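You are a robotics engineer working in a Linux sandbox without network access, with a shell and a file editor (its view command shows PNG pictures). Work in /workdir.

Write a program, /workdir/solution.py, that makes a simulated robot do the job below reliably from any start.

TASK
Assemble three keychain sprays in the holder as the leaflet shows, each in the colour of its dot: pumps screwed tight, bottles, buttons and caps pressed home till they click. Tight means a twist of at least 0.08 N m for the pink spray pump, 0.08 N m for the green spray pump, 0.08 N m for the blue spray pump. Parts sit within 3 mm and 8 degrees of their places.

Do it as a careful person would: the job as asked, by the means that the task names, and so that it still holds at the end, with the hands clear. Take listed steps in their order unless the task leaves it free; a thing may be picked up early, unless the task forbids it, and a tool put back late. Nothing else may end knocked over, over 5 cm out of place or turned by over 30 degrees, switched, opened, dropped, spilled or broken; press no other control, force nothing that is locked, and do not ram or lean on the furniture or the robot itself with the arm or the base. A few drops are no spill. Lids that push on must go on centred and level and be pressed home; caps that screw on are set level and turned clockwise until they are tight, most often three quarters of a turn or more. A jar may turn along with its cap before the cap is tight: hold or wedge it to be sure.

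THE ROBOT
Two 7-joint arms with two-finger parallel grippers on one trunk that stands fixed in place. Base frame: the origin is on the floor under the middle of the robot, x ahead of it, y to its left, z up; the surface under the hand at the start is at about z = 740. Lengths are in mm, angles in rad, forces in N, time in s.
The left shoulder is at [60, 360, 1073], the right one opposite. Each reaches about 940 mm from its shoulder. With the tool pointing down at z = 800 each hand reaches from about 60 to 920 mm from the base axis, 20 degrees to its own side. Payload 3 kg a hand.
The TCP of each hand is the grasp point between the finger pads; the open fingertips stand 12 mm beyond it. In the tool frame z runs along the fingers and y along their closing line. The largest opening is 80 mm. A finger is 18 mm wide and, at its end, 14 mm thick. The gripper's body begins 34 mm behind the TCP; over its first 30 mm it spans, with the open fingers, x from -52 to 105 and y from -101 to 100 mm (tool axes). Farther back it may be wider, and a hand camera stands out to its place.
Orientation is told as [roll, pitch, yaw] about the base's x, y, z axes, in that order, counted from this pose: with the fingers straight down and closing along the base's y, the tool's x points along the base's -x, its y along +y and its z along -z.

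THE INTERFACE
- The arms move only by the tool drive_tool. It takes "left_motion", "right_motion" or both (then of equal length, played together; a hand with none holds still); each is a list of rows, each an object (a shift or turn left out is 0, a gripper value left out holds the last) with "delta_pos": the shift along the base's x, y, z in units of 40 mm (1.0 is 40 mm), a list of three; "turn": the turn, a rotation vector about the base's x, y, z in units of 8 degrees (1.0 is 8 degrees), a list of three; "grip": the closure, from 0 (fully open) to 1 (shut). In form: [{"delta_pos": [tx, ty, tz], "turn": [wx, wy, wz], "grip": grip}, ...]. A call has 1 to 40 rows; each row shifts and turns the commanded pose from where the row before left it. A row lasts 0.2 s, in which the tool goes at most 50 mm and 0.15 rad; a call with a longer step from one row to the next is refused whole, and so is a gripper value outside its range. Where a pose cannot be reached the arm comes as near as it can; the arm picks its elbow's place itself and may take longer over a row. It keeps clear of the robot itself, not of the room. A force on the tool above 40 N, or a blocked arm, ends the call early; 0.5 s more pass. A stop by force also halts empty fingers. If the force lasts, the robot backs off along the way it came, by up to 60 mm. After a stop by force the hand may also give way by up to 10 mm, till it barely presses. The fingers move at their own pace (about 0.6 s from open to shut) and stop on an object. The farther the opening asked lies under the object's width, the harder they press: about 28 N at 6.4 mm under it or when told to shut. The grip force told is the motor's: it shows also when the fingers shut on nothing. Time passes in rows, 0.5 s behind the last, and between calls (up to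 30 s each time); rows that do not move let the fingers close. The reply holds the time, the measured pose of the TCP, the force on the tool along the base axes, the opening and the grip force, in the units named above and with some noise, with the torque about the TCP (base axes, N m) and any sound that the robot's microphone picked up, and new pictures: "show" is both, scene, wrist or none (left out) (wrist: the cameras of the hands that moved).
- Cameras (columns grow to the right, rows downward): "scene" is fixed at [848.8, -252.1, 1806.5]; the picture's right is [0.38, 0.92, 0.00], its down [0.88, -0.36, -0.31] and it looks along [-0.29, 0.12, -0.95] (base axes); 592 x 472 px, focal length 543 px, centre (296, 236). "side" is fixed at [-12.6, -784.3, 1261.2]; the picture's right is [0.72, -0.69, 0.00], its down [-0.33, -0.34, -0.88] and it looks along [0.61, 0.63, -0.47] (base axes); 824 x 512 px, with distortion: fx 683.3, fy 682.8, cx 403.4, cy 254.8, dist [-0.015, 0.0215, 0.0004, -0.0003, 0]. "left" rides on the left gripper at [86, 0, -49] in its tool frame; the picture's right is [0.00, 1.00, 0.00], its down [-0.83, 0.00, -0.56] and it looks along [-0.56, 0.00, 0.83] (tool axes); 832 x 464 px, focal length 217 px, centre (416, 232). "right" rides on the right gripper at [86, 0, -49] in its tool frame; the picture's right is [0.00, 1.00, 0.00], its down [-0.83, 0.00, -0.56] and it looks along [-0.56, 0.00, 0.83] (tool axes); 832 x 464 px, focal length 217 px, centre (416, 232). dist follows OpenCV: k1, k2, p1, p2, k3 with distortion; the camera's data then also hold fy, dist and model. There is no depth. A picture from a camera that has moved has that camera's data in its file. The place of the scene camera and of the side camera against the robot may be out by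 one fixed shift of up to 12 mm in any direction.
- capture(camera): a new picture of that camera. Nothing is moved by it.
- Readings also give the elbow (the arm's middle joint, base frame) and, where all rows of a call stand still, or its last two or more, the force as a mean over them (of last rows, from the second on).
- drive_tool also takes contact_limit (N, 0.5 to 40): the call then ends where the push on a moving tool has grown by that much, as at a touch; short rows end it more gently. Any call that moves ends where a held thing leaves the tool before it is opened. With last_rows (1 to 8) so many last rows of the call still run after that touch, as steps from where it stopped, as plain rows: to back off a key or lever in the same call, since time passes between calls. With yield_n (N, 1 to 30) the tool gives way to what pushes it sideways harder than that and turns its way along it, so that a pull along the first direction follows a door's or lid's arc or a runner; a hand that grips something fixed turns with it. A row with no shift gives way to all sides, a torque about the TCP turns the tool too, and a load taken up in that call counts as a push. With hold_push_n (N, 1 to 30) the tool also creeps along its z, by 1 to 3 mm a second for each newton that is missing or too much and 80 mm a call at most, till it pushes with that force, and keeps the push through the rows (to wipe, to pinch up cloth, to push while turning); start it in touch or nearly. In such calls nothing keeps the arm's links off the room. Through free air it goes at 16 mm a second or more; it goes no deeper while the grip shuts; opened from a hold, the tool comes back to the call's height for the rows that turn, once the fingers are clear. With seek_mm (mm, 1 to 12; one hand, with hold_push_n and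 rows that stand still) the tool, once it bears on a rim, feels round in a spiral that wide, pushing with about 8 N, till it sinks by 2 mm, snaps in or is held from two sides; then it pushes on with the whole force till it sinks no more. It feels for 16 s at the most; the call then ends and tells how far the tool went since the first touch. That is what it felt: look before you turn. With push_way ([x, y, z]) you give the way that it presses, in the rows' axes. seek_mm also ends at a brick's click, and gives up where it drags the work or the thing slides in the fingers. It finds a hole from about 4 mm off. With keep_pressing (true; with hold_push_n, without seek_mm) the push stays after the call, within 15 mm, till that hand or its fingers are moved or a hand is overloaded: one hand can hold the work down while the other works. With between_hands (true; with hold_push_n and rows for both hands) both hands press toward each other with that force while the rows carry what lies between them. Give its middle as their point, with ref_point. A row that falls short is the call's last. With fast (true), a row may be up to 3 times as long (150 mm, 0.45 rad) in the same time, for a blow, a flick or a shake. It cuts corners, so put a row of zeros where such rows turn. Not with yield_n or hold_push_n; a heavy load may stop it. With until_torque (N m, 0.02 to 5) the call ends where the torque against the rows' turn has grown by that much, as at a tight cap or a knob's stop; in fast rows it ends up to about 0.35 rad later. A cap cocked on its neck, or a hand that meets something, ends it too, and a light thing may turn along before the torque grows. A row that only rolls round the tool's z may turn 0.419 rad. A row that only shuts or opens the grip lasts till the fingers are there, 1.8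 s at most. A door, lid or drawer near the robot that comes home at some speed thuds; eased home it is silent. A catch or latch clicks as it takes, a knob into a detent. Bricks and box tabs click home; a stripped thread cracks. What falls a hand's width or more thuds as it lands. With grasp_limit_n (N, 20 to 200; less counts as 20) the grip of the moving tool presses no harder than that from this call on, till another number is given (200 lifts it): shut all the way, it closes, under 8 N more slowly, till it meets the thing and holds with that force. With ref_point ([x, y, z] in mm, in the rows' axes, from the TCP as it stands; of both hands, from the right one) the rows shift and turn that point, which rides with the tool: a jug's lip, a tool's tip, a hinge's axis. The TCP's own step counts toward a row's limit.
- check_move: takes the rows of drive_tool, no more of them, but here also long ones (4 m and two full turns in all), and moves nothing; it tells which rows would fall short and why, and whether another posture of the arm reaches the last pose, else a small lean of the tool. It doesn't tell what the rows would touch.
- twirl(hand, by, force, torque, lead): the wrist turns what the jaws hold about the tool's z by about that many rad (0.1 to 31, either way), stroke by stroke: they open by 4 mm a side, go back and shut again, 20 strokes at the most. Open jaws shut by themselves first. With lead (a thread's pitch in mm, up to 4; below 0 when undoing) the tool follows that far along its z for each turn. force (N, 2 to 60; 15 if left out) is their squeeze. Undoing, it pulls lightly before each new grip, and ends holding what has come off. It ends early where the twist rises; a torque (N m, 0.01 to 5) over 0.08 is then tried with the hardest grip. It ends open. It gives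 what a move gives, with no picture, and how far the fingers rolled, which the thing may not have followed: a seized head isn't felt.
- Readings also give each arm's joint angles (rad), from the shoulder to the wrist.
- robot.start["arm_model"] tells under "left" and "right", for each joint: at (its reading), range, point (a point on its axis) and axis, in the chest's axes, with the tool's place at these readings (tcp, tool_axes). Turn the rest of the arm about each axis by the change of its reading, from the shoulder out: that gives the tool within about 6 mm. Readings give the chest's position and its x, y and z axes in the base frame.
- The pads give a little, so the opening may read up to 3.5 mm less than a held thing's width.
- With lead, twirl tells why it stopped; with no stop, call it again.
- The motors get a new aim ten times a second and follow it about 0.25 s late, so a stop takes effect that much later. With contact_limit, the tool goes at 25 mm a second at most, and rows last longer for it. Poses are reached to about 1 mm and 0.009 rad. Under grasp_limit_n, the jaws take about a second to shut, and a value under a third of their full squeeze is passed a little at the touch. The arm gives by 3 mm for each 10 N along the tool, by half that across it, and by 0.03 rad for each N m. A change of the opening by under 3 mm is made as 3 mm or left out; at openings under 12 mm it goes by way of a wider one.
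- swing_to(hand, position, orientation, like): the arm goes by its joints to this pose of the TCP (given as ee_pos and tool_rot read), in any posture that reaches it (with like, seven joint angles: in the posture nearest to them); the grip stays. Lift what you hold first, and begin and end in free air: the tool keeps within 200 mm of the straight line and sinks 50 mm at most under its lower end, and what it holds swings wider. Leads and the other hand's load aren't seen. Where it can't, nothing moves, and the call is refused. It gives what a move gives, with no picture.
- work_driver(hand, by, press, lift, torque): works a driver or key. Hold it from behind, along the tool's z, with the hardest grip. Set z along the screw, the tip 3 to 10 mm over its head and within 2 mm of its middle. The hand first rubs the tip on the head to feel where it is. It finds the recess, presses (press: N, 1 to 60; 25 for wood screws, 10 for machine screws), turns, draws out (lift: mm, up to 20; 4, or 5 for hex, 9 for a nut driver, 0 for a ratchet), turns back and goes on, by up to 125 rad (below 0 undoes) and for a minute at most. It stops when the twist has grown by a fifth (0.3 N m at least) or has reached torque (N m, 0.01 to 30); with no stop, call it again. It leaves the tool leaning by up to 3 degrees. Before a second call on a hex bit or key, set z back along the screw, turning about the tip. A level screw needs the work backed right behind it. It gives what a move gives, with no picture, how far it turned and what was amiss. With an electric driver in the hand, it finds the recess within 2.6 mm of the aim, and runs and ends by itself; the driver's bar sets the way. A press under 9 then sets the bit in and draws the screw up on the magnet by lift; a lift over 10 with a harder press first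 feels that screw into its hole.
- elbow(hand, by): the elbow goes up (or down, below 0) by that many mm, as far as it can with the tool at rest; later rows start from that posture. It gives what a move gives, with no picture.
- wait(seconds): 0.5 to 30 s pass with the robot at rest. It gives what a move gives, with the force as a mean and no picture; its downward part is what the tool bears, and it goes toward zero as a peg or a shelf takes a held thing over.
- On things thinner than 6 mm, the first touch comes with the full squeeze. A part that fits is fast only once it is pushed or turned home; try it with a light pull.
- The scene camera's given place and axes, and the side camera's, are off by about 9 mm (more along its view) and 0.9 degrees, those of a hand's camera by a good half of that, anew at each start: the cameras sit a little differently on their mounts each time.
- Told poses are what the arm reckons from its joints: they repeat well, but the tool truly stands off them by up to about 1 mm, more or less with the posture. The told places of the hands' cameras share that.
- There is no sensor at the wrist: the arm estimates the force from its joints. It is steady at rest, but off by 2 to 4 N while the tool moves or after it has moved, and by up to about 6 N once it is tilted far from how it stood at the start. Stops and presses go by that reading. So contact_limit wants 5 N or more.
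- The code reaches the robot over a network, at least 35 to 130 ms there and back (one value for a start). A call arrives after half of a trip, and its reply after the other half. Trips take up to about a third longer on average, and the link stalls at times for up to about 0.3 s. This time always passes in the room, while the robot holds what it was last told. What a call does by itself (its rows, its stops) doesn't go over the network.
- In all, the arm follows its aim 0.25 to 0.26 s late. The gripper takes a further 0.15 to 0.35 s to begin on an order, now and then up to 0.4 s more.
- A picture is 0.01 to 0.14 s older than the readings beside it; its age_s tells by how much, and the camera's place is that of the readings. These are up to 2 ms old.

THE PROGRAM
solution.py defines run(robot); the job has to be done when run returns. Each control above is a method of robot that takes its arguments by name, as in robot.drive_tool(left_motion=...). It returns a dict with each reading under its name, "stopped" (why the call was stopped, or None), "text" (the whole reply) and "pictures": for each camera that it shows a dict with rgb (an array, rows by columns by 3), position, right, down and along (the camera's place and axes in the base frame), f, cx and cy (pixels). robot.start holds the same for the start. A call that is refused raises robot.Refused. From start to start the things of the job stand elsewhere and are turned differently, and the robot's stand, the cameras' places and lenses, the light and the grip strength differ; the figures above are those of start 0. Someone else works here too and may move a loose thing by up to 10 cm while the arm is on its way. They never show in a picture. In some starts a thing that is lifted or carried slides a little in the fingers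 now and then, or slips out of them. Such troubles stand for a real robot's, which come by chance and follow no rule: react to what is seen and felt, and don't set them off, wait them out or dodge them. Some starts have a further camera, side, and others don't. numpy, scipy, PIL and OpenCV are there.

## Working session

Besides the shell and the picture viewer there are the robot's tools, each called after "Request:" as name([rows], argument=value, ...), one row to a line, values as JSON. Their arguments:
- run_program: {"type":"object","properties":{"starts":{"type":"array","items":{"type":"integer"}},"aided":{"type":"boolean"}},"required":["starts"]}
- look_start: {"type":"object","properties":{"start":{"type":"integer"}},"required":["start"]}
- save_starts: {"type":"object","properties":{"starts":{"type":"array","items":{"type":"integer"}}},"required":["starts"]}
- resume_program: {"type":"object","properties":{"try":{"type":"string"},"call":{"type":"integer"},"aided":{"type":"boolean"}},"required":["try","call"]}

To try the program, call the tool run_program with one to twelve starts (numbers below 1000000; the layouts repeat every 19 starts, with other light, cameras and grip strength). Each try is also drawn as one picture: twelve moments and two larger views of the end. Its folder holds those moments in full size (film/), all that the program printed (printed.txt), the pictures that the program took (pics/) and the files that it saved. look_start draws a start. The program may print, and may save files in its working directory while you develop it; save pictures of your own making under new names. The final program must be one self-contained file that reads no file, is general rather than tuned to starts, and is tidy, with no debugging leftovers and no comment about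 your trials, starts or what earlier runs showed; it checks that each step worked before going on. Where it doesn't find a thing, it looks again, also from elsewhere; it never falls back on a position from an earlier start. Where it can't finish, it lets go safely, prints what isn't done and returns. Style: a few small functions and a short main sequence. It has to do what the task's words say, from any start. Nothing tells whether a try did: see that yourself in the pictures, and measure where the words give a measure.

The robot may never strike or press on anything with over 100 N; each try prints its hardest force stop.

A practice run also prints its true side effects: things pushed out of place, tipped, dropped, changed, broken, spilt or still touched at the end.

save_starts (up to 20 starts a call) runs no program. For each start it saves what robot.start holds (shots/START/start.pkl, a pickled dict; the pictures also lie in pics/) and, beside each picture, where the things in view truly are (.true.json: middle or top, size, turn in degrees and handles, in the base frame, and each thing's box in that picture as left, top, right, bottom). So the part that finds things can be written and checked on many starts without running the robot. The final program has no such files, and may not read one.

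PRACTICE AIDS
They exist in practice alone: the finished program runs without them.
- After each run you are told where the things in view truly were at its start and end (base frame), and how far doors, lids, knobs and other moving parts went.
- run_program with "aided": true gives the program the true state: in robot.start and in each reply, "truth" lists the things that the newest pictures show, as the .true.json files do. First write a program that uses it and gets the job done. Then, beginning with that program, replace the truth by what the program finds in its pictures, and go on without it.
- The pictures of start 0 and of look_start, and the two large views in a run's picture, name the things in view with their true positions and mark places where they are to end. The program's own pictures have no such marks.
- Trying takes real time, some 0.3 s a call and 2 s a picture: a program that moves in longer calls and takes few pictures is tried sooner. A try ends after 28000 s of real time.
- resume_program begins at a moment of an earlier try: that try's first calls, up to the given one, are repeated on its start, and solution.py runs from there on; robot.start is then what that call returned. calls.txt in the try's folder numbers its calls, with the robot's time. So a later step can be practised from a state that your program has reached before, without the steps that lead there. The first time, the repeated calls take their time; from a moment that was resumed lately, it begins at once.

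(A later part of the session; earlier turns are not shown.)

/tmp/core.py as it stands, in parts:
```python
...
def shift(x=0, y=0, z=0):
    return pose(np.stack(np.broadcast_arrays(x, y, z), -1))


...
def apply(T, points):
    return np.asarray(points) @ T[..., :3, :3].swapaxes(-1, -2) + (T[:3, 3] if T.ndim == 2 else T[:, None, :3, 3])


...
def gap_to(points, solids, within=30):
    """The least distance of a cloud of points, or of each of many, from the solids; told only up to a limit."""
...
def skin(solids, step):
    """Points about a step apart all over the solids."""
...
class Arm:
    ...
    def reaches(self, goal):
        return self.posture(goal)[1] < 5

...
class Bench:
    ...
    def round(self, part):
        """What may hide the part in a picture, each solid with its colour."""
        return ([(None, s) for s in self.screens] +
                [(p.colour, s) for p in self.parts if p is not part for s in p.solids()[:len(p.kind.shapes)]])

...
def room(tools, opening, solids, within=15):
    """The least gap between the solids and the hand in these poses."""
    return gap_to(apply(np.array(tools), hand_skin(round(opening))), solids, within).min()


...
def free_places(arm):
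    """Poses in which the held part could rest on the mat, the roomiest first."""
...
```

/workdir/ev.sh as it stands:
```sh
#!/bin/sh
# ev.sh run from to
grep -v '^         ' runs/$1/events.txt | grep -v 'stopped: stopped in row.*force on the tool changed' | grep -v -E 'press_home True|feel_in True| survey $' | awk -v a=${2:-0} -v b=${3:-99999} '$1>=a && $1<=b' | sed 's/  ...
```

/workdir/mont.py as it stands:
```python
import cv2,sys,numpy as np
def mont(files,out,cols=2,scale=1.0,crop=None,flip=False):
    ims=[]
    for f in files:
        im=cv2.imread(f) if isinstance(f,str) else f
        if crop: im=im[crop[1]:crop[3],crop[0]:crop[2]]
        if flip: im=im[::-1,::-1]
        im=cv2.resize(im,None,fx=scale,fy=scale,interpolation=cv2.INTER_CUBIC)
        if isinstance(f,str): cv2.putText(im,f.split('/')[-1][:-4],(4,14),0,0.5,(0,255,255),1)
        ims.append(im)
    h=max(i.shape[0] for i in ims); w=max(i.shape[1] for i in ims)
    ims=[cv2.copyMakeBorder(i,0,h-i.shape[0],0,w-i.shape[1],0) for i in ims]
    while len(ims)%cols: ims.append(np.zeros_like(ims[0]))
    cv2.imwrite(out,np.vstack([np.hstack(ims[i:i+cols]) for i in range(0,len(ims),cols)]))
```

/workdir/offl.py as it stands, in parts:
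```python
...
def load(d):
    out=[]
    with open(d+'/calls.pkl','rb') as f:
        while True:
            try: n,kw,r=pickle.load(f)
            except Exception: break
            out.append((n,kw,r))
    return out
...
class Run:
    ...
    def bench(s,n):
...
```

View /tmp/v.png

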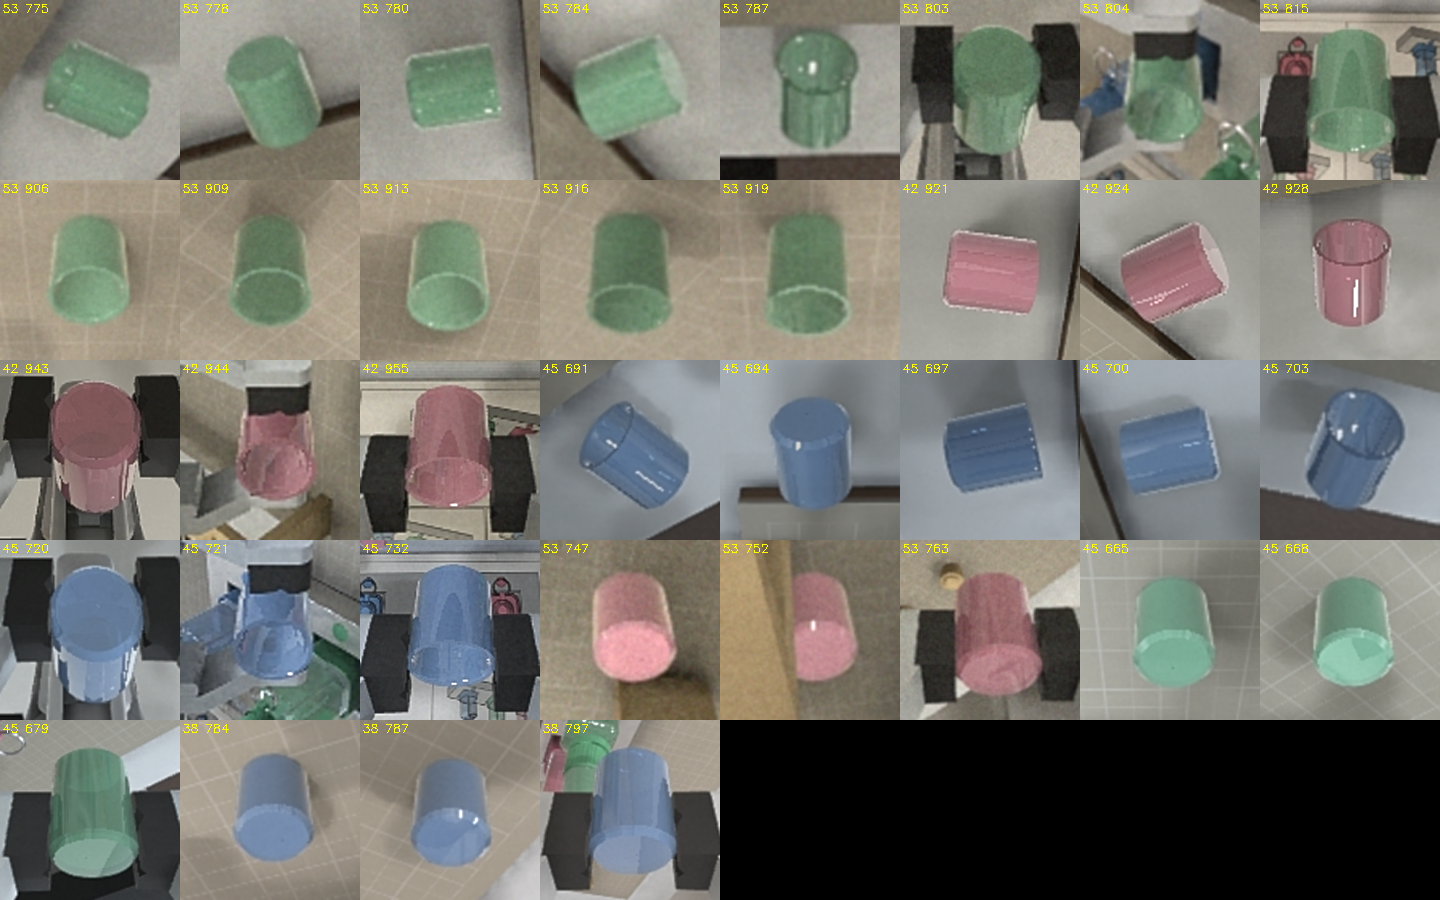

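```bash
cd /workdir && export OMP_NUM_THREADS=1 OPENBLAS_NUM_THREADS=1 && echo 48; ./ev.sh 014_start48 0 240 | grep -v -E "measure" | cut -c1-120 | tail -22; ./ev.sh 014_start48 430 520 | cut -c1-120; echo 45; ./ev.sh 014_start45 240 335 | cut -c1-120; echo 53;  ./ev.sh 014_start53 585 680 | cut -c1-120
```

```text
48
 99 162 lower green pump over 0.2 F [-0.2 -0.8 4.9] 
 101 164 set_down right 
 108 174 inspect blue pump right share 0.81 err [0.4 0.7 0.0] tilt 90/90 
 116 185 take blue pump right move cost 1.3 w 1.5 
 121 193 lower blue pump over -0.8 F [-0.1 -1.0 4.3] 
 123 196 set_down right 
 130 206 inspect pink button right share 0.73 err [-0.5 0.8 0.5] tilt 0/0 yaw 0/-89.0 
 138 219 take pink button right move cost 0.9 w 12.0 
 143 228 lower pink button over 1.2 F [-2.6 0.0 4.5] 
 145 231 set_down right 
 154 244 inspect blue button right share 0.71 
 162 257 take blue button right move cost 1.4 w 12.3 
 162 257 TROUBLE there is no room to put the blue button down
 163 260 TROUBLE there is no room to put the blue button down
 184 292 heard: thud
 203 325 inspect pink cap right share 0.79 err [0.2 0.8 0.0] tilt 0/0 
 215 346 take pink cap right move cost 0.7 w 21.3 
 219 351 lower pink cap over -0.4 F [0.8 -2.5 4.0] 
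 221 354 set_down right 
 229 368 inspect pink bumper left share 0.77 err [-0.3 1.1 0.0] tilt 0/0 
 229 368 orient pink bumper True views 2 [0.52, 1.42] err [-0.3 1.1 0.0] tilt 0/0 
 237 377 take pink bumper left fit cost 0.2 w 38.7 
 431 641 lower blue bottle over 1.0 F [0.6 0.6 2.1] 
 434 645 heard: snap
 434 647 press True F [-5.6 -1.5 23.5] z 809.6 
 437 650 fit_part DONE blue bottle err [-0.8 -0.3 0.0] tilt 0/0 
 445 663 inspect pink collar left share 0.73 err [-0.7 0.3 -0.4] tilt 0/0 yaw -178/-180.0 
 454 674 stopped: stopped in row 1 (left hand): the held thing left the tool; the comman
 454 674 TROUBLE the pink collar slipped out of the hand
 498 746 inspect pink collar left share 0.67 err [-1.1 0.6 -0.5] tilt 0/0 yaw 167/165.0 
 507 759 take pink collar left fit cost 0.5 w 25.2 
 509 761 measure_hold pink collar left share 0.62 d(tool) [0.0 0.0 -0.0] [0.0 0.0 -0.0] err [-0.7 -0.2 -0.6] tilt 0/1 ya
 512 766 lower pink collar over -0.8 F [1.9 -1.5 0.9] 
 515 768 fit_part DONE pink collar err [-0.9 0.6 0.0] tilt 0/0 yaw -180/179.0 
45
 240 366 heard: snap
 240 368 press True F [-7.0 -3.4 22.4] z 811.2 
 243 371 fit_part DONE green bottle err [-1.1 0.6 0.1] tilt 0/0 
 251 382 inspect blue bottle left share 0.71 err [0.1 -1.0 -2.1] tilt 90/90 
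 259 392 take blue bottle left pass cost 3.0 w 32.6 
 260 392 stopped: stopped (left hand): the held thing left the tool; the commanded pose 
 260 394 TROUBLE the blue bottle slipped out of the hand
 305 465 inspect blue bottle left share 0.68 err [-0.4 -0.5 -1.6] tilt 91/90 
 314 477 take blue bottle left pass cost 3.0 w 34.4 
 321 486 measure_hold blue bottle left share 0.61 d(tool) [0.2 -1.1 0.3] [0.0 0.6 -0.1] err [0.8 0.0 -0.6] tilt 44/46 
 329 498 hand_over blue bottle to right w 32.6 
53
 589 994 take pink button left fit cost 1.3 w 12.0 
 591 996 measure_hold pink button left share 0.43 d(tool) [0.0 0.0 0.0] [-0.0 -0.0 -2.9] err [-0.3 -1.0 -0.4] tilt 0/0 y
 594 998 heard: snap
 594 1001 lower pink button over 0.2 F [1.6 -1.4 -0.7] 
 594 1001 press True F [1.6 -1.4 -0.7] z 869.4 
 597 1003 fit_part DONE pink button err [0.8 0.0 -0.7] tilt 0/0 yaw 180/-86.0 
 604 1014 TROUBLE the green button is not where it was
 642 1073 inspect green button right share 0.73 err [0.1 0.0 -0.2] tilt 0/0 yaw -0/-48.0 
 642 1073 orient green button True views 2 [0.0, -0.02] err [0.1 0.0 -0.2] tilt 0/0 yaw -139/-48.0 
 650 1084 take green button right fit cost 0.2 w 12.2 
 653 1089 measure_hold green button right share 0.40 d(tool) [2.4 -0.1 -2.6] [-0.0 -0.0 -1.0] err [2.1 -0.0 -3.9] tilt 0
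 656 1093 lower green button over -1.8 F [-0.2 -1.2 3.7] 
 657 1093 heard: snap
 657 1095 press True F [-0.1 -1.4 12.1] z 867.2 
 660 1097 fit_part DONE green button err [0.8 0.0 -0.7] tilt 0/0 yaw 180/-88.0 
 668 1110 inspect blue button right share 0.65 
 678 1128 orient blue button True views 5 [0.02, 0.64, 1.05] 
```

```bash
cd /workdir && export OMP_NUM_THREADS=1 OPENBLAS_NUM_THREADS=1 && cat > t33.py <<'E'
# at which push do things click; overs by kind
from offl import *
from collections import defaultdict,Counter
S=defaultdict(list); O=defaultdict(list)
for d in sorted(glob.glob('runs/'+sys.argv[1]+'*')):
    C=load(d); ev=[l.split() for l in open(d+'/events.txt') if l.split() and l.split()[0].isdigit()]; kind=None; g=0; prev=None
    for w in ev:
        if w[2]=='measure_hold': kind=w[4]
        if w[2]=='lower' and prev=='measure_hold': O[kind].append(float(w[6]))
        if w[2] in('measure_hold','lower'): prev=w[2]
        if w[2]=='screw_tight': O['screw'].append(float(w[5]))
        if w[2]=='heard:':
            kw=C[int(w[0])][1]; S[kind,w[3]].append(str(kw.get('hold_push_n','-'))+'s'*('seek_mm' in kw))
    print(d[-2:],'grip',round(max(r.get('left_gripper_force',0) for _,_,r in C)),end=' | ')
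print()
for k,v in S.items(): print(k,dict(Counter(v)))
for k,v in O.items(): print(k,' '.join(f'{x:.0f}' if abs(x)>9 else f'{x:.1f}' for x in sorted(v)))
E
python t33.py 014; python - <<'E'
from offl import *
from collections import Counter
c=Counter()
for d in glob.glob('runs/014*'):
    C=load(d)
    for i,(n,kw,r) in enumerate(C):
        if 'seek_mm' in kw: c[str(r['stopped'])[28:130]+' // '+' '.join(l for l in r['text'].split('\n') if 'seek' in l or 'feel' in l and 'stopped' not in l)[:0]]+=1
        if 'refused' in r: c['REF '+r['refused'][:50]]+=1
for k,v in c.most_common(): print(v,k)
E
```

```text
38 grip 37 | 39 grip 32 | 42 grip 45 | 45 grip 36 | 48 grip 34 | 53 grip 39 | 54 grip 43 | 56 grip 46 | 
('bottle', 'snap') {'24': 7, '18': 16, '12': 1}
('button', 'snap') {'-': 15, '8s': 1, '12': 7}
('cap', 'snap') {'12': 14, '-': 1}
('button', 'pop') {'24': 1}
('button', 'thud') {'-': 1}
(None, 'thud') {'-': 1}
bumper -0.4 -0.2 -0.2 0.1 0.1 0.2 0.2 0.2 0.2 0.3 0.5 2.9 4.4 5.1 5.5 5.6 5.9 6.2 6.4 6.6 7.1 7.6 8.0 10
bottle 0.1 0.4 0.7 0.9 1.0 1.1 1.3 1.3 1.4 1.4 1.5 1.6 2.1 2.1 14 14 15 15 15 15 16 16 16 16
collar -4.2 -2.6 -2.5 -2.4 -2.3 -2.3 -2.3 -1.9 -1.8 -1.7 -1.6 -1.5 -1.3 -1.2 -1.2 -1.0 -1.0 -0.9 -0.8 -0.7 -0.2 -0.1 14 15
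pump 2.0 2.3 2.5 2.6 2.7 2.7 2.8 2.9 3.0 3.0 3.0 3.3 3.3 3.5 3.6 3.7 3.8 3.8 4.0 4.1 4.5 4.7 6.6 8.2
screw -0.5 0.5 0.8 0.8 0.8 0.8 0.8 0.9 0.9 0.9 0.9 1.0 1.0 1.3 1.4 1.6 1.9 2.0 2.0 2.0 2.1 2.1 2.1 2.2
button -1.8 -1.8 -1.8 -1.5 -1.2 -0.9 -0.6 -0.1 -0.1 -0.1 -0.0 -0.0 -0.0 0.0 0.2 0.2 0.2 0.2 0.3 0.5 0.6 0.9 0.9 1.0 1.0 5.8 6.4 7.2
cap -0.8 -0.1 -0.0 0.1 0.1 0.2 0.3 0.4 0.4 0.4 0.5 0.7 0.7 0.8 1.0 19 19 20 20 20 20 20 20
16  // 
14 : it sank and bears again, or is held from two sides; the commanded pose is now the measured one // 
8 REF it found no way there; nothing moved
5 ): it sank and bears again, or is held from two sides; the commanded pose is now the measured one // 
1 REF 32 is not a number from 1 to 30
```

```bash
cd /workdir && export OMP_NUM_THREADS=1 OPENBLAS_NUM_THREADS=1 && python cl.py 014_start48 154 163 | cut -c1-130; python - <<'E'
from offl import *
R=Run('014_start48'); n=min(m for m in R.L if m>163); b=R.bench(n); a=b.arms[1]; print(n,a.part,R.L[n]['holds']['right'][0], a.hold)
a.part=b.P['blue button']; a.part.pose=None
b.readings.update({k:v for k,v in R.C[162][2].items() if k!='pictures'})
from collections import Counter
c=Counter()
for T in islice(free_places(a),0,400,7):
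    way, things, opening = shift(z=np.arange(1, 57, 11)) @ T, b.things(), min(a.width + 12, 80)
    c[gap_to(apply(way, skin(a.part.kind.solids, 5)), things).min() > 12, room(way @ a.hold, opening, things) > 7, round(room(way[:1]@a.hold,opening,b.floor),1), a.reaches(way[0]@a.hold)]+=1
print(c)
E
```

```text
154 capture right
155 drive r 1r grip 24 grasp_l=200 -> [811 -318 860.6] [0 0 80] F[0 -0 1] w24.6
156 swing r to [823 -319 805] [-0 10 -1] -> [823.1 -319.5 805.1] [0 10 -1] F[0 0 1] w24.6
157 capture right
158 drive r 1r [-2 0.6 -11.7] -> [820.8 -318.7 794.3] [0 10 -0] F[1 -1 1] w24.6
159 drive r 7r [-5.4 -0.2 -33.4] contact=7 -> [816.2 -319 760.6] [0 10 -1] F[1 -1 2] w24.6
160 drive r 1r grip 0 grasp_l=200 -> [815.6 -318.9 760.2] [0 10 -1] F[1 -1 2] w12.3
161 drive r 2r [2.2 -0 14.5] -> [817.8 -318.8 775 ] [0 10 -1] F[1 -0 0] w12.3
162 drive r 4r [-0 -0.1 49.7] -> [817.8 -318.8 824.4] [-0 10 -0] F[0 -0 -1] w12.3
163 drive r 6r [10.1 0.1 59.1] -> [827.4 -318.8 884.1] [-0 10 -0] F[-0 -0 1] w12.3
169 blue button blue button [[-0.98  0.01 -0.17  4.13]
 [ 0.01  1.    0.   -0.04]
 [ 0.17  0.   -0.98  6.34]
 [ 0.    0.    0.    1.  ]]
Counter({(np.True_, np.False_, np.float64(0.5), np.True_): 10, (np.True_, np.True_, np.float64(0.5), np.True_): 7, (np.True_, np.False_, np.float64(-2.0), np.True_): 6, (np.True_, np.True_, np.float64(0.5), False): 4, (np.True_, np.False_, np.float64(-2.0), False): 2, (np.True_, np.True_, np.float64(-2.0), np.True_): 2})
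```

```bash
cd /workdir && wc -l src/*.py && cat src/a_geom.py src/b_model.py src/c_view.py
```

```text
  128 src/a_geom.py
   82 src/b_model.py
  149 src/c_view.py
  223 src/d_arm.py
  218 src/d_parts.py
  113 src/e_bench.py
  175 src/f_grasp.py
  184 src/g_look.py
  299 src/h_work.py
 1571 total
"""Assemble three keychain sprays in their holder.

The hand cameras find the holder and the parts. Each part is picked with a grasp that is
checked against a model of the bench, turned upright (by way of the other hand if it lies),
and fitted by touch. Lengths are in mm, angles in degrees unless a name says otherwise.
"""
from collections import namedtuple
from contextlib import suppress
from dataclasses import dataclass
from functools import cache
from itertools import islice, pairwise, permutations, product
from operator import itemgetter

import cv2
import numpy as np
from scipy import ndimage
from scipy.optimize import least_squares
from scipy.spatial.transform import Rotation

# ------------------------------------------------------------------ geometry

Solid = namedtuple('Solid', 'pose half radius')     # a box with its four upright edges rounded
inv, norm, first = np.linalg.inv, np.linalg.norm, itemgetter(0)


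def pose(place=(0, 0, 0), turn=(0, 0, 0)):
    """A 4 x 4 pose from a place and a rotation vector, or many from many."""
    T = np.tile(np.eye(4), np.broadcast(place, turn).shape[:-1] + (1, 1))
    T[..., :3, :3], T[..., :3, 3] = Rotation.from_rotvec(np.radians(turn)).as_matrix(), place
    return T


def shift(x=0, y=0, z=0):
    return pose(np.stack(np.broadcast_arrays(x, y, z), -1))


def spin(x=0, y=0, z=0):
    return pose(turn=np.stack(np.broadcast_arrays(x, y, z), -1))


def apply(T, points):
    return np.asarray(points) @ T[..., :3, :3].swapaxes(-1, -2) + (T[:3, 3] if T.ndim == 2 else T[:, None, :3, 3])


def turn_between(A, B):
    """The rotation vector, in base axes, that turns pose A as pose B is turned."""
    return np.degrees(Rotation.from_matrix(B[:3, :3] @ A[:3, :3].T).as_rotvec())


def angle(a, b):
    return np.degrees(np.arccos(np.clip(np.dot(a, b) / norm(a) / norm(b), -1, 1)))


def heading(way):
    return np.degrees(np.arctan2(way[1], way[0]))


def box(x, y, z, radius=0):
    spans = np.array([x, y, z], float)
    return Solid(pose(spans.mean(1)), np.ptp(spans, axis=1) / 2, radius)


def post(diameter, z, x=0, y=0):
    r = diameter / 2
    return box((x - r, x + r), (y - r, y + r), z, r)


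def moved(T, solids):
    return [s._replace(pose=T @ s.pose) for s in solids]


def distance(points, solids):
    """The distance of each point from the nearest solid, below zero inside it."""
    nearest = np.full(points.shape[:-1], np.inf)
    for T, half, radius in solids:
        x, y, z = np.moveaxis(np.abs((points - T[:3, 3]) @ T[:3, :3]) - (half - (radius, radius, 0)), -1, 0)
        side = np.sqrt(np.maximum(x, 0) ** 2 + np.maximum(y, 0) ** 2) + np.minimum(np.maximum(x, y), 0) - radius
        gap = np.sqrt(np.maximum(side, 0) ** 2 + np.maximum(z, 0) ** 2) + np.minimum(np.maximum(side, z), 0)
        nearest = np.minimum(nearest, gap)
    return nearest


def gap_to(points, solids, within=30):
    """The least distance of a cloud of points, or of each of many, from the solids; told only up to a limit."""
    gaps = np.full(points.shape[:-1], float(within))
    flat, nearest = np.ascontiguousarray(points.reshape(-1, 3).T), gaps.reshape(-1)
    low, high = flat.min(1), flat.max(1)
    for solid in solids:
        middle, reach = solid.pose[:3, 3], np.abs(solid.pose[:3, :3]) @ solid.half + within
        if (middle - reach < high).all() and (middle + reach > low).all():
            near = np.flatnonzero((np.abs(flat - middle[:, None]) < reach[:, None]).all(0))
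            nearest[near] = np.minimum(nearest[near], distance(flat.T[near], [solid]))
    return gaps.min(-1)


def corners(solid):
    """Points round both ends of a solid."""
    T, half, radius = solid
    a = np.radians(np.linspace(0, 90, 7 if radius else 1))
    quarter = half[:2] - radius + radius * np.c_[np.cos(a), np.sin(a)]
    ring = np.concatenate([quarter * signs for signs in product((-1, 1), repeat=2)])
    return apply(T, np.concatenate([np.c_[ring, np.full(len(ring), z)] for z in (-half[2], half[2])]))


def skin(solids, step):
    """Points about a step apart all over the solids."""
    clouds = []
    for T, half, radius in solids:
        grid = np.stack(np.meshgrid(*[np.linspace(-h, h, int(2 * h / step) + 2) for h in half]), -1).reshape(-1, 3)
        grid = grid[(np.abs(grid) > half - 1e-6).any(1)]
        core = np.clip(grid[:, :2], radius - half[:2], half[:2] - radius)
        out = grid[:, :2] - core
        grid[:, :2] = core + out * np.minimum(1, radius / (norm(out, axis=1, keepdims=True) + 1e-9))
        clouds.append(apply(T, grid))
    return np.concatenate(clouds)


def in_the_way(points, eye, solids, margin=1.0):
    """For each solid and each point, whether the point lies behind the solid, seen from the eye."""
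    if not solids:
        return np.zeros((0, len(points)), bool)
    T, half, radius = map(np.array, zip(*solids))
    start = (eye - T[:, None, :3, 3]) @ T[:, :3, :3]
    ray = (points - eye) @ T[:, :3, :3] + 1e-9
    reach = (half + margin - np.outer(radius, (0.1, 0.1, 0)))[:, None] * np.sign(ray)
    enter, leave = ((-reach - start) / ray).max(2), ((reach - start) / ray).min(2)
    return (enter < leave) & (leave > 0) & (enter < 0.985)


# ------------------------------------------------------------------ the bench, the parts, the hand

COLOURS = ('pink', 'green', 'blue')
HOLDER_TOP = 767
DOT_PITCH, DOT_SIZE, DOT_TO_POCKET = 80, 12, 33

# The furniture, counted from the middle of the holder's top.
TABLE = box((-231, 516), (-548, 586), (-70, -27))
MAT = box((-165, 122), (-400, 401), (-27, -19))
WALL = box((-1000, 1000), (586, 700), (-800, 1200))
HOLDER = box((-43, 32), (-125, 125), (-19, 0))
RACK = [box((68.5, 98.5), (-380, -170), (42, 52.5)),
        box((68.5, 98.5), (-380, -370), (-19, 52)), box((68.5, 98.5), (-180, -170), (-19, 52))]
LEAFLET = moved(pose((146, 0, -27), (0, 30.4, 0)), [box((0, 40), (-209, 211), (0, 308))])
CLUTTER = [box((236, 480), (304, 520), (-27, 45), 15), box((255, 460), (320, 510), (45, 100), 40),    # a bin
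           box((228, 420), (-460, -276), (-27, 15)),                                                # shirts
           box((45, 700), (-1300, -550), (-800, 135))]                                              # a cabinet
POSTS = [post(d, (-19, top), -86, y) for y in (205, 275, 345) for d, top in ((20, -8), (12, -2))]


def hull(*solids):
    return np.concatenate([corners(solid) for solid in solids])


@dataclass(eq=False)
class Kind:
    """A kind of part. When it is fitted, its z points up and its x at the dot."""
    name: str
    solids: list
    shapes: list        # its coloured pieces, as they show in pictures
    seat: float         # its height over the holder when it is fitted
    rim: float          # from this high over its seat it has landed on a rim
    tips: float         # how far down its z the fingertips reach when they fit it
    split: float = 0    # how far up its z the fingers reach that pass it to the other hand
    mouth: tuple = ()   # a cup's open end: its place along z, and the radii of its hole and of its lip
    blur: float = 0.5   # how softly its colour ends at its outline
    squeeze: float = 200    # the hardest grip that it gets (N)
    clicks: bool = False
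    square: bool = False
    faces_dot: bool = False

    @property
    def width(self):
        return 2 * self.solids[0].half[1]


BUMPER = Kind('bumper', [box((-20, 20), (-20, 20), (-11, 11), 9)], [hull(box((-20, 20), (-20, 20), (-11, 11), 10))],
              seat=2, rim=3, tips=2, mouth=(11, 14, 18.7), square=True)
BOTTLE = Kind('bottle', [box((-17, 17), (-17, 17), (-32, 30), 6), post(14, (30, 51))],
              [hull(box((-16.3, 16.3), (-16.3, 16.3), (-31.3, 24.5), 7), post(18, (30, 32))), hull(post(13.5, (30, 50.5)))],
              seat=25.5, rim=9, tips=7, split=-12, blur=1.2, squeeze=22, clicks=True, square=True)
COLLAR = Kind('collar', [post(26, (-2.5, 2.5)), box((10, 21), (-3.5, 3.5), (-2, 2)), post(22, (-1.5, 1.5), 28)],
              [hull(post(26, (-2.5, 2.5))), hull(box((10, 21), (-3, 3), (-1.5, 1.5)))],
              seat=63, rim=6, tips=-3, faces_dot=True)
PUMP = Kind('pump', [post(24, (-8, 8)), post(18, (8, 14)), post(4, (14, 21)), post(7, (-15, -8)), post(3.3, (-71, -15))],
            [hull(post(24, (-7.5, 7.5))), hull(post(17.5, (8, 14)))], seat=73, rim=9, tips=-4, split=-23)
BUTTON = Kind('button', [post(13, (-6.5, 6.5))], [hull(post(13, (-6.5, 5.5)), post(11.5, (5.5, 6.5)))],
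              seat=94, rim=3.5, tips=-4, mouth=(-6.5, 1.5, 4.7), clicks=True, faces_dot=True)
CAP = Kind('cap', [post(22, (-12, 12))], [hull(post(21.5, (-12, 10)), post(18, (10, 12)))],
           seat=93, rim=4, tips=-2, mouth=(-12, 6, 10), blur=0.8, clicks=True)
KINDS = (BUMPER, BOTTLE, COLLAR, PUMP, BUTTON, CAP)

PALM = [box((-19, 19), (-102, 102), (-110, -34), 10), box((-27, 27), (-60, 60), (-110, -60), 20),
        box((-52, -19), (-16, 16), (-81, -44.5)),
        *moved(pose((88.5, 0, -64), (0, -34, 0)), [box((-12.5, 12.5), (-13, 13), (-13.5, 13.5))]),   # the camera
        *moved(pose((54, 0, -83), (0, -21, 0)), [box((-28, 28), (-7, 7), (-6, 6))]),                 # and its stalk
        post(90, (-260, -105)), box((-25, 25), (0, 90), (-155, -115))]
OPEN_PADS = [box((-9, 9), (40, 49.4), (-3.9, 12)), box((-9, 9), (-49.4, -40), (-3.9, 12))]
RESTING_ARM = box((-70, 330), (-125, 125), (-420, 35))
DOWN = spin(y=180)                                  # the tool points down, its camera toward the robot


def fingers(opening):
    w = opening / 2
    one = [box((-9, 9), (w, w + 14), (-5, 12)), box((-9, 9), (w + 2, w + 20), (-14, -5)),
           box((-10, 10), (w + 4, w + 26), (-34, -14))]
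    return one + moved(spin(z=180), one)


PALM_SKIN, ROUGH_PALM, ROUGH_FINGERS = skin(PALM[:5], 8), skin(PALM[:5], 14), skin(fingers(0.01), 9)
PALM_SKIN = np.concatenate([PALM_SKIN, skin(PALM[5:], 16)])

# ------------------------------------------------------------------ pictures

# For each colour: its way in the plane of log(red/green), log(blue/green), and how far out it begins.
HUES = {'pink': ((0.97, 0.24), 0.18), 'green': ((-0.88, -0.47), 0.15), 'blue': ((-0.65, 0.76), 0.135)}
# For each colour: weights of red, green and blue that give nothing on the mat and the table.
TINTS = {'pink': (1, -1.45, 0.45), 'green': (-1, 1.45, -0.45), 'blue': (-1, 0, 1)}


def camera_pose(picture):
    T = shift(*picture['position'])
    T[:3, :3] = Rotation.from_matrix(np.c_[picture['right'], picture['down'], picture['along']]).as_matrix()
    return T


class View:
    """A picture with its camera's pose, its colours labelled, and the hand that shows in it."""

    def __init__(self, picture, white=None):
        self.rgb, self.f = np.ascontiguousarray(picture['rgb']), picture['f']
        self.centre = np.array([picture['cx'], picture['cy']]) - 0.5
        self.camera = self.told = camera_pose(picture)
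        self.tool, self.hand = None, []
        logs = np.log(cv2.GaussianBlur(self.rgb.astype(np.float32), (0, 0), 0.7) + 4)
        chroma = logs[..., ::2] - logs[..., 1:2]
        if white is None:
            white = np.median(chroma[::4, ::4][logs[::4, ::4, 1] >= np.median(logs[::4, ::4, 1])], axis=0)
        self.white, self.gain = white, np.exp([-white[0], 0, -white[1]])
        chroma -= white
        self.labels = np.full(chroma.shape[:2], -1, np.int8)
        for colour, ((a, b), least) in HUES.items():
            out, aside = chroma @ np.float32([a, b]), chroma @ np.float32([-b, a])
            self.labels[(out > least) & (np.abs(aside) < 0.45 * out + 0.03)] = COLOURS.index(colour)
        self.labels[[0, -1]] = self.labels[:, [0, -1]] = -1

    @property
    def eye(self):
        return self.camera[:3, 3]

    def project(self, points, camera=None):
        q = apply(inv(self.camera if camera is None else camera), points)
        return q[..., :2] / np.maximum(q[..., 2:], 1) * self.f + self.centre

    def on_level(self, pixel, z):
        ray = self.camera[:3, :3] @ np.r_[(pixel - self.centre) / self.f, 1]
        return self.eye + ray * (z - self.eye[2]) / ray[2]

    def inside(self, pixels, margin=3):
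        return ((pixels > margin) & (pixels < np.array(self.rgb.shape[1::-1]) - 1 - margin)).all(-1)

    def sees(self, points, solids=()):
        return self.inside(self.project(points)) & ~in_the_way(points, self.eye, self.hand + list(solids)).any(0)

    def labels_at(self, pixels):
        at = np.int_(np.clip(pixels + 0.5, 0, np.array(self.labels.shape[::-1]) - 1))
        return self.labels[at[..., 1], at[..., 0]]

    def richness(self, points, colour):
        """How strongly the colour shows at an array of points."""
        logs = np.log(self.sample(self.project(points)) + 2)
        return (logs[..., ::2] - logs[..., 1:2]) @ HUES[colour][0]

    def sample(self, pixels):
        """The balanced colours at an array of pixels."""
        flat = np.float32(pixels).reshape(-1, *pixels.shape[-2:])
        return cv2.remap(self.rgb, flat, None, cv2.INTER_LINEAR).reshape(*pixels.shape[:-1], 3) * self.gain


def dot_spots(view, colour):
    """The middles of the dot-sized patches of a colour, taken to lie at the holder's height."""
    _, _, stats, centres = cv2.connectedComponentsWithStats(np.uint8(view.labels == COLOURS.index(colour)))
    spots = []
    for area, pixel in zip(stats[1:, 4], centres[1:]):
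        place, right, down = [view.on_level(pixel + d, HOLDER_TOP) for d in ((0, 0), (1, 0), (0, 1))]
        size = np.sqrt(area * norm(np.cross(right - place, down - place)) * 4 / np.pi)
        if area > 5 and 0.6 < size / DOT_SIZE < 1.45 and norm(place[:2]) < 1000:
            spots.append(place)
    return spots


def dot_row(view):
    """The holder's three dots as {colour: place} if the view shows them."""
    rows = []
    for row in product(*[dot_spots(view, colour) for colour in COLOURS]):
        a, b, c = sorted(row, key=lambda place: place[1])
        error = max(abs(norm(a - c) / 2 - DOT_PITCH) / 3, norm((a + c) / 2 - b))
        if error < 2.5 and angle(c - a, (0, 1, 0)) < 20:
            rows.append((error, dict(zip(COLOURS, row))))
    return min(rows, key=lambda row: row[0])[1] if rows else None


def dot_pixel(view, colour, expected, within):
    """Where the middle of a dot lies in the picture, or None if the dot is not wholly in view."""
    place = min(dot_spots(view, colour), key=lambda spot: norm(spot - expected), default=None)
    if place is None or norm(place - expected) > within:
        return None
    offsets = np.stack(np.meshgrid(*[np.arange(-11, 11.5, 0.5)] * 2, [0]), -1)[:, :, 0]
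    out = norm(offsets, axis=-1)
    for _ in range(2):
        tint = view.sample(view.project(place + offsets)) @ TINTS[colour]
        inner, outer = np.median(tint[out < 3.5]), np.median(tint[out > 8.5])
        weight = np.clip(((tint - outer) / max(inner - outer, 1) - 0.2) / 0.6, 0, 1) * (out < 9.5) + 1e-9
        place = place + np.tensordot(weight, offsets) / weight.sum()
    size = np.sqrt(weight.sum() / np.pi)
    if abs(size / DOT_SIZE - 1) < 0.15 and view.sees(place + 0.7 * offsets[::11, ::11].reshape(-1, 3)).all():
        return view.project(place)


def shape_middle(pixels):
    moments = cv2.moments(cv2.convexHull(np.float32(pixels)))
    return np.array([moments['m10'], moments['m01']]) / moments['m00']


def pad_pixel(views, pad):
    """Where the middle of a black finger pad lies in the pictures."""
    u, v = np.int_(views[0].project(apply(views[0].tool, pad.pose[:3, 3])))
    grey = np.median([view.rgb[v - 50:v + 50, u - 45:u + 45].mean(-1) for view in views], axis=0)
    black = np.median(grey[45:55, 40:50])
    patches, _ = ndimage.label(ndimage.binary_opening(grey < black + 0.25 * (np.median(grey) - black), iterations=2))
    rows, columns = np.nonzero(patches == np.median(patches[45:55, 40:50]))
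    return np.array([columns.mean() + u - 45, rows.mean() + v - 50])


def calibrate(views, holder, dots):
    """How a hand camera sits on its mount and where its arm finds the holder, from the dots and the open pads."""
    def unpack(x):
        return pose(x[:3], x[3:6]), holder @ pose(x[6:9], (0, 0, x[9]))

    def errors(x):
        fix, found = unpack(x)
        misses = [view.project(apply(found, dots[colour]), view.told @ fix) - pixel for view, colour, pixel in seen]
        for pad, pixel in pads:
            outline = views[0].project(apply(views[0].tool, corners(pad)), views[0].told @ fix)
            misses.append(shape_middle(outline) - pixel)
        return np.r_[np.ravel(misses), x * (0.03, 0.03, 0.02, 0.3, 0.3, 0.3, 0, 0, 0.2, 0)]

    x, pads = np.zeros(10), []
    for within in (35, 6):
        seen = [(view, colour, dot_pixel(view, colour, apply(unpack(x)[1], dots[colour]), within))
                for view in views for colour in COLOURS]
        seen = [entry for entry in seen if entry[2] is not None]
        if len(seen) < 7:
            return None
        x = x + least_squares(lambda dx: errors(x + dx - 1), np.ones(10), loss='soft_l1', f_scale=0.3, diff_step=0.01).x - 1
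        for view in views:
            view.camera = view.told @ unpack(x)[0]
        pads = [(pad, pad_pixel(views, pad)) for pad in OPEN_PADS]
    return unpack(x)
```

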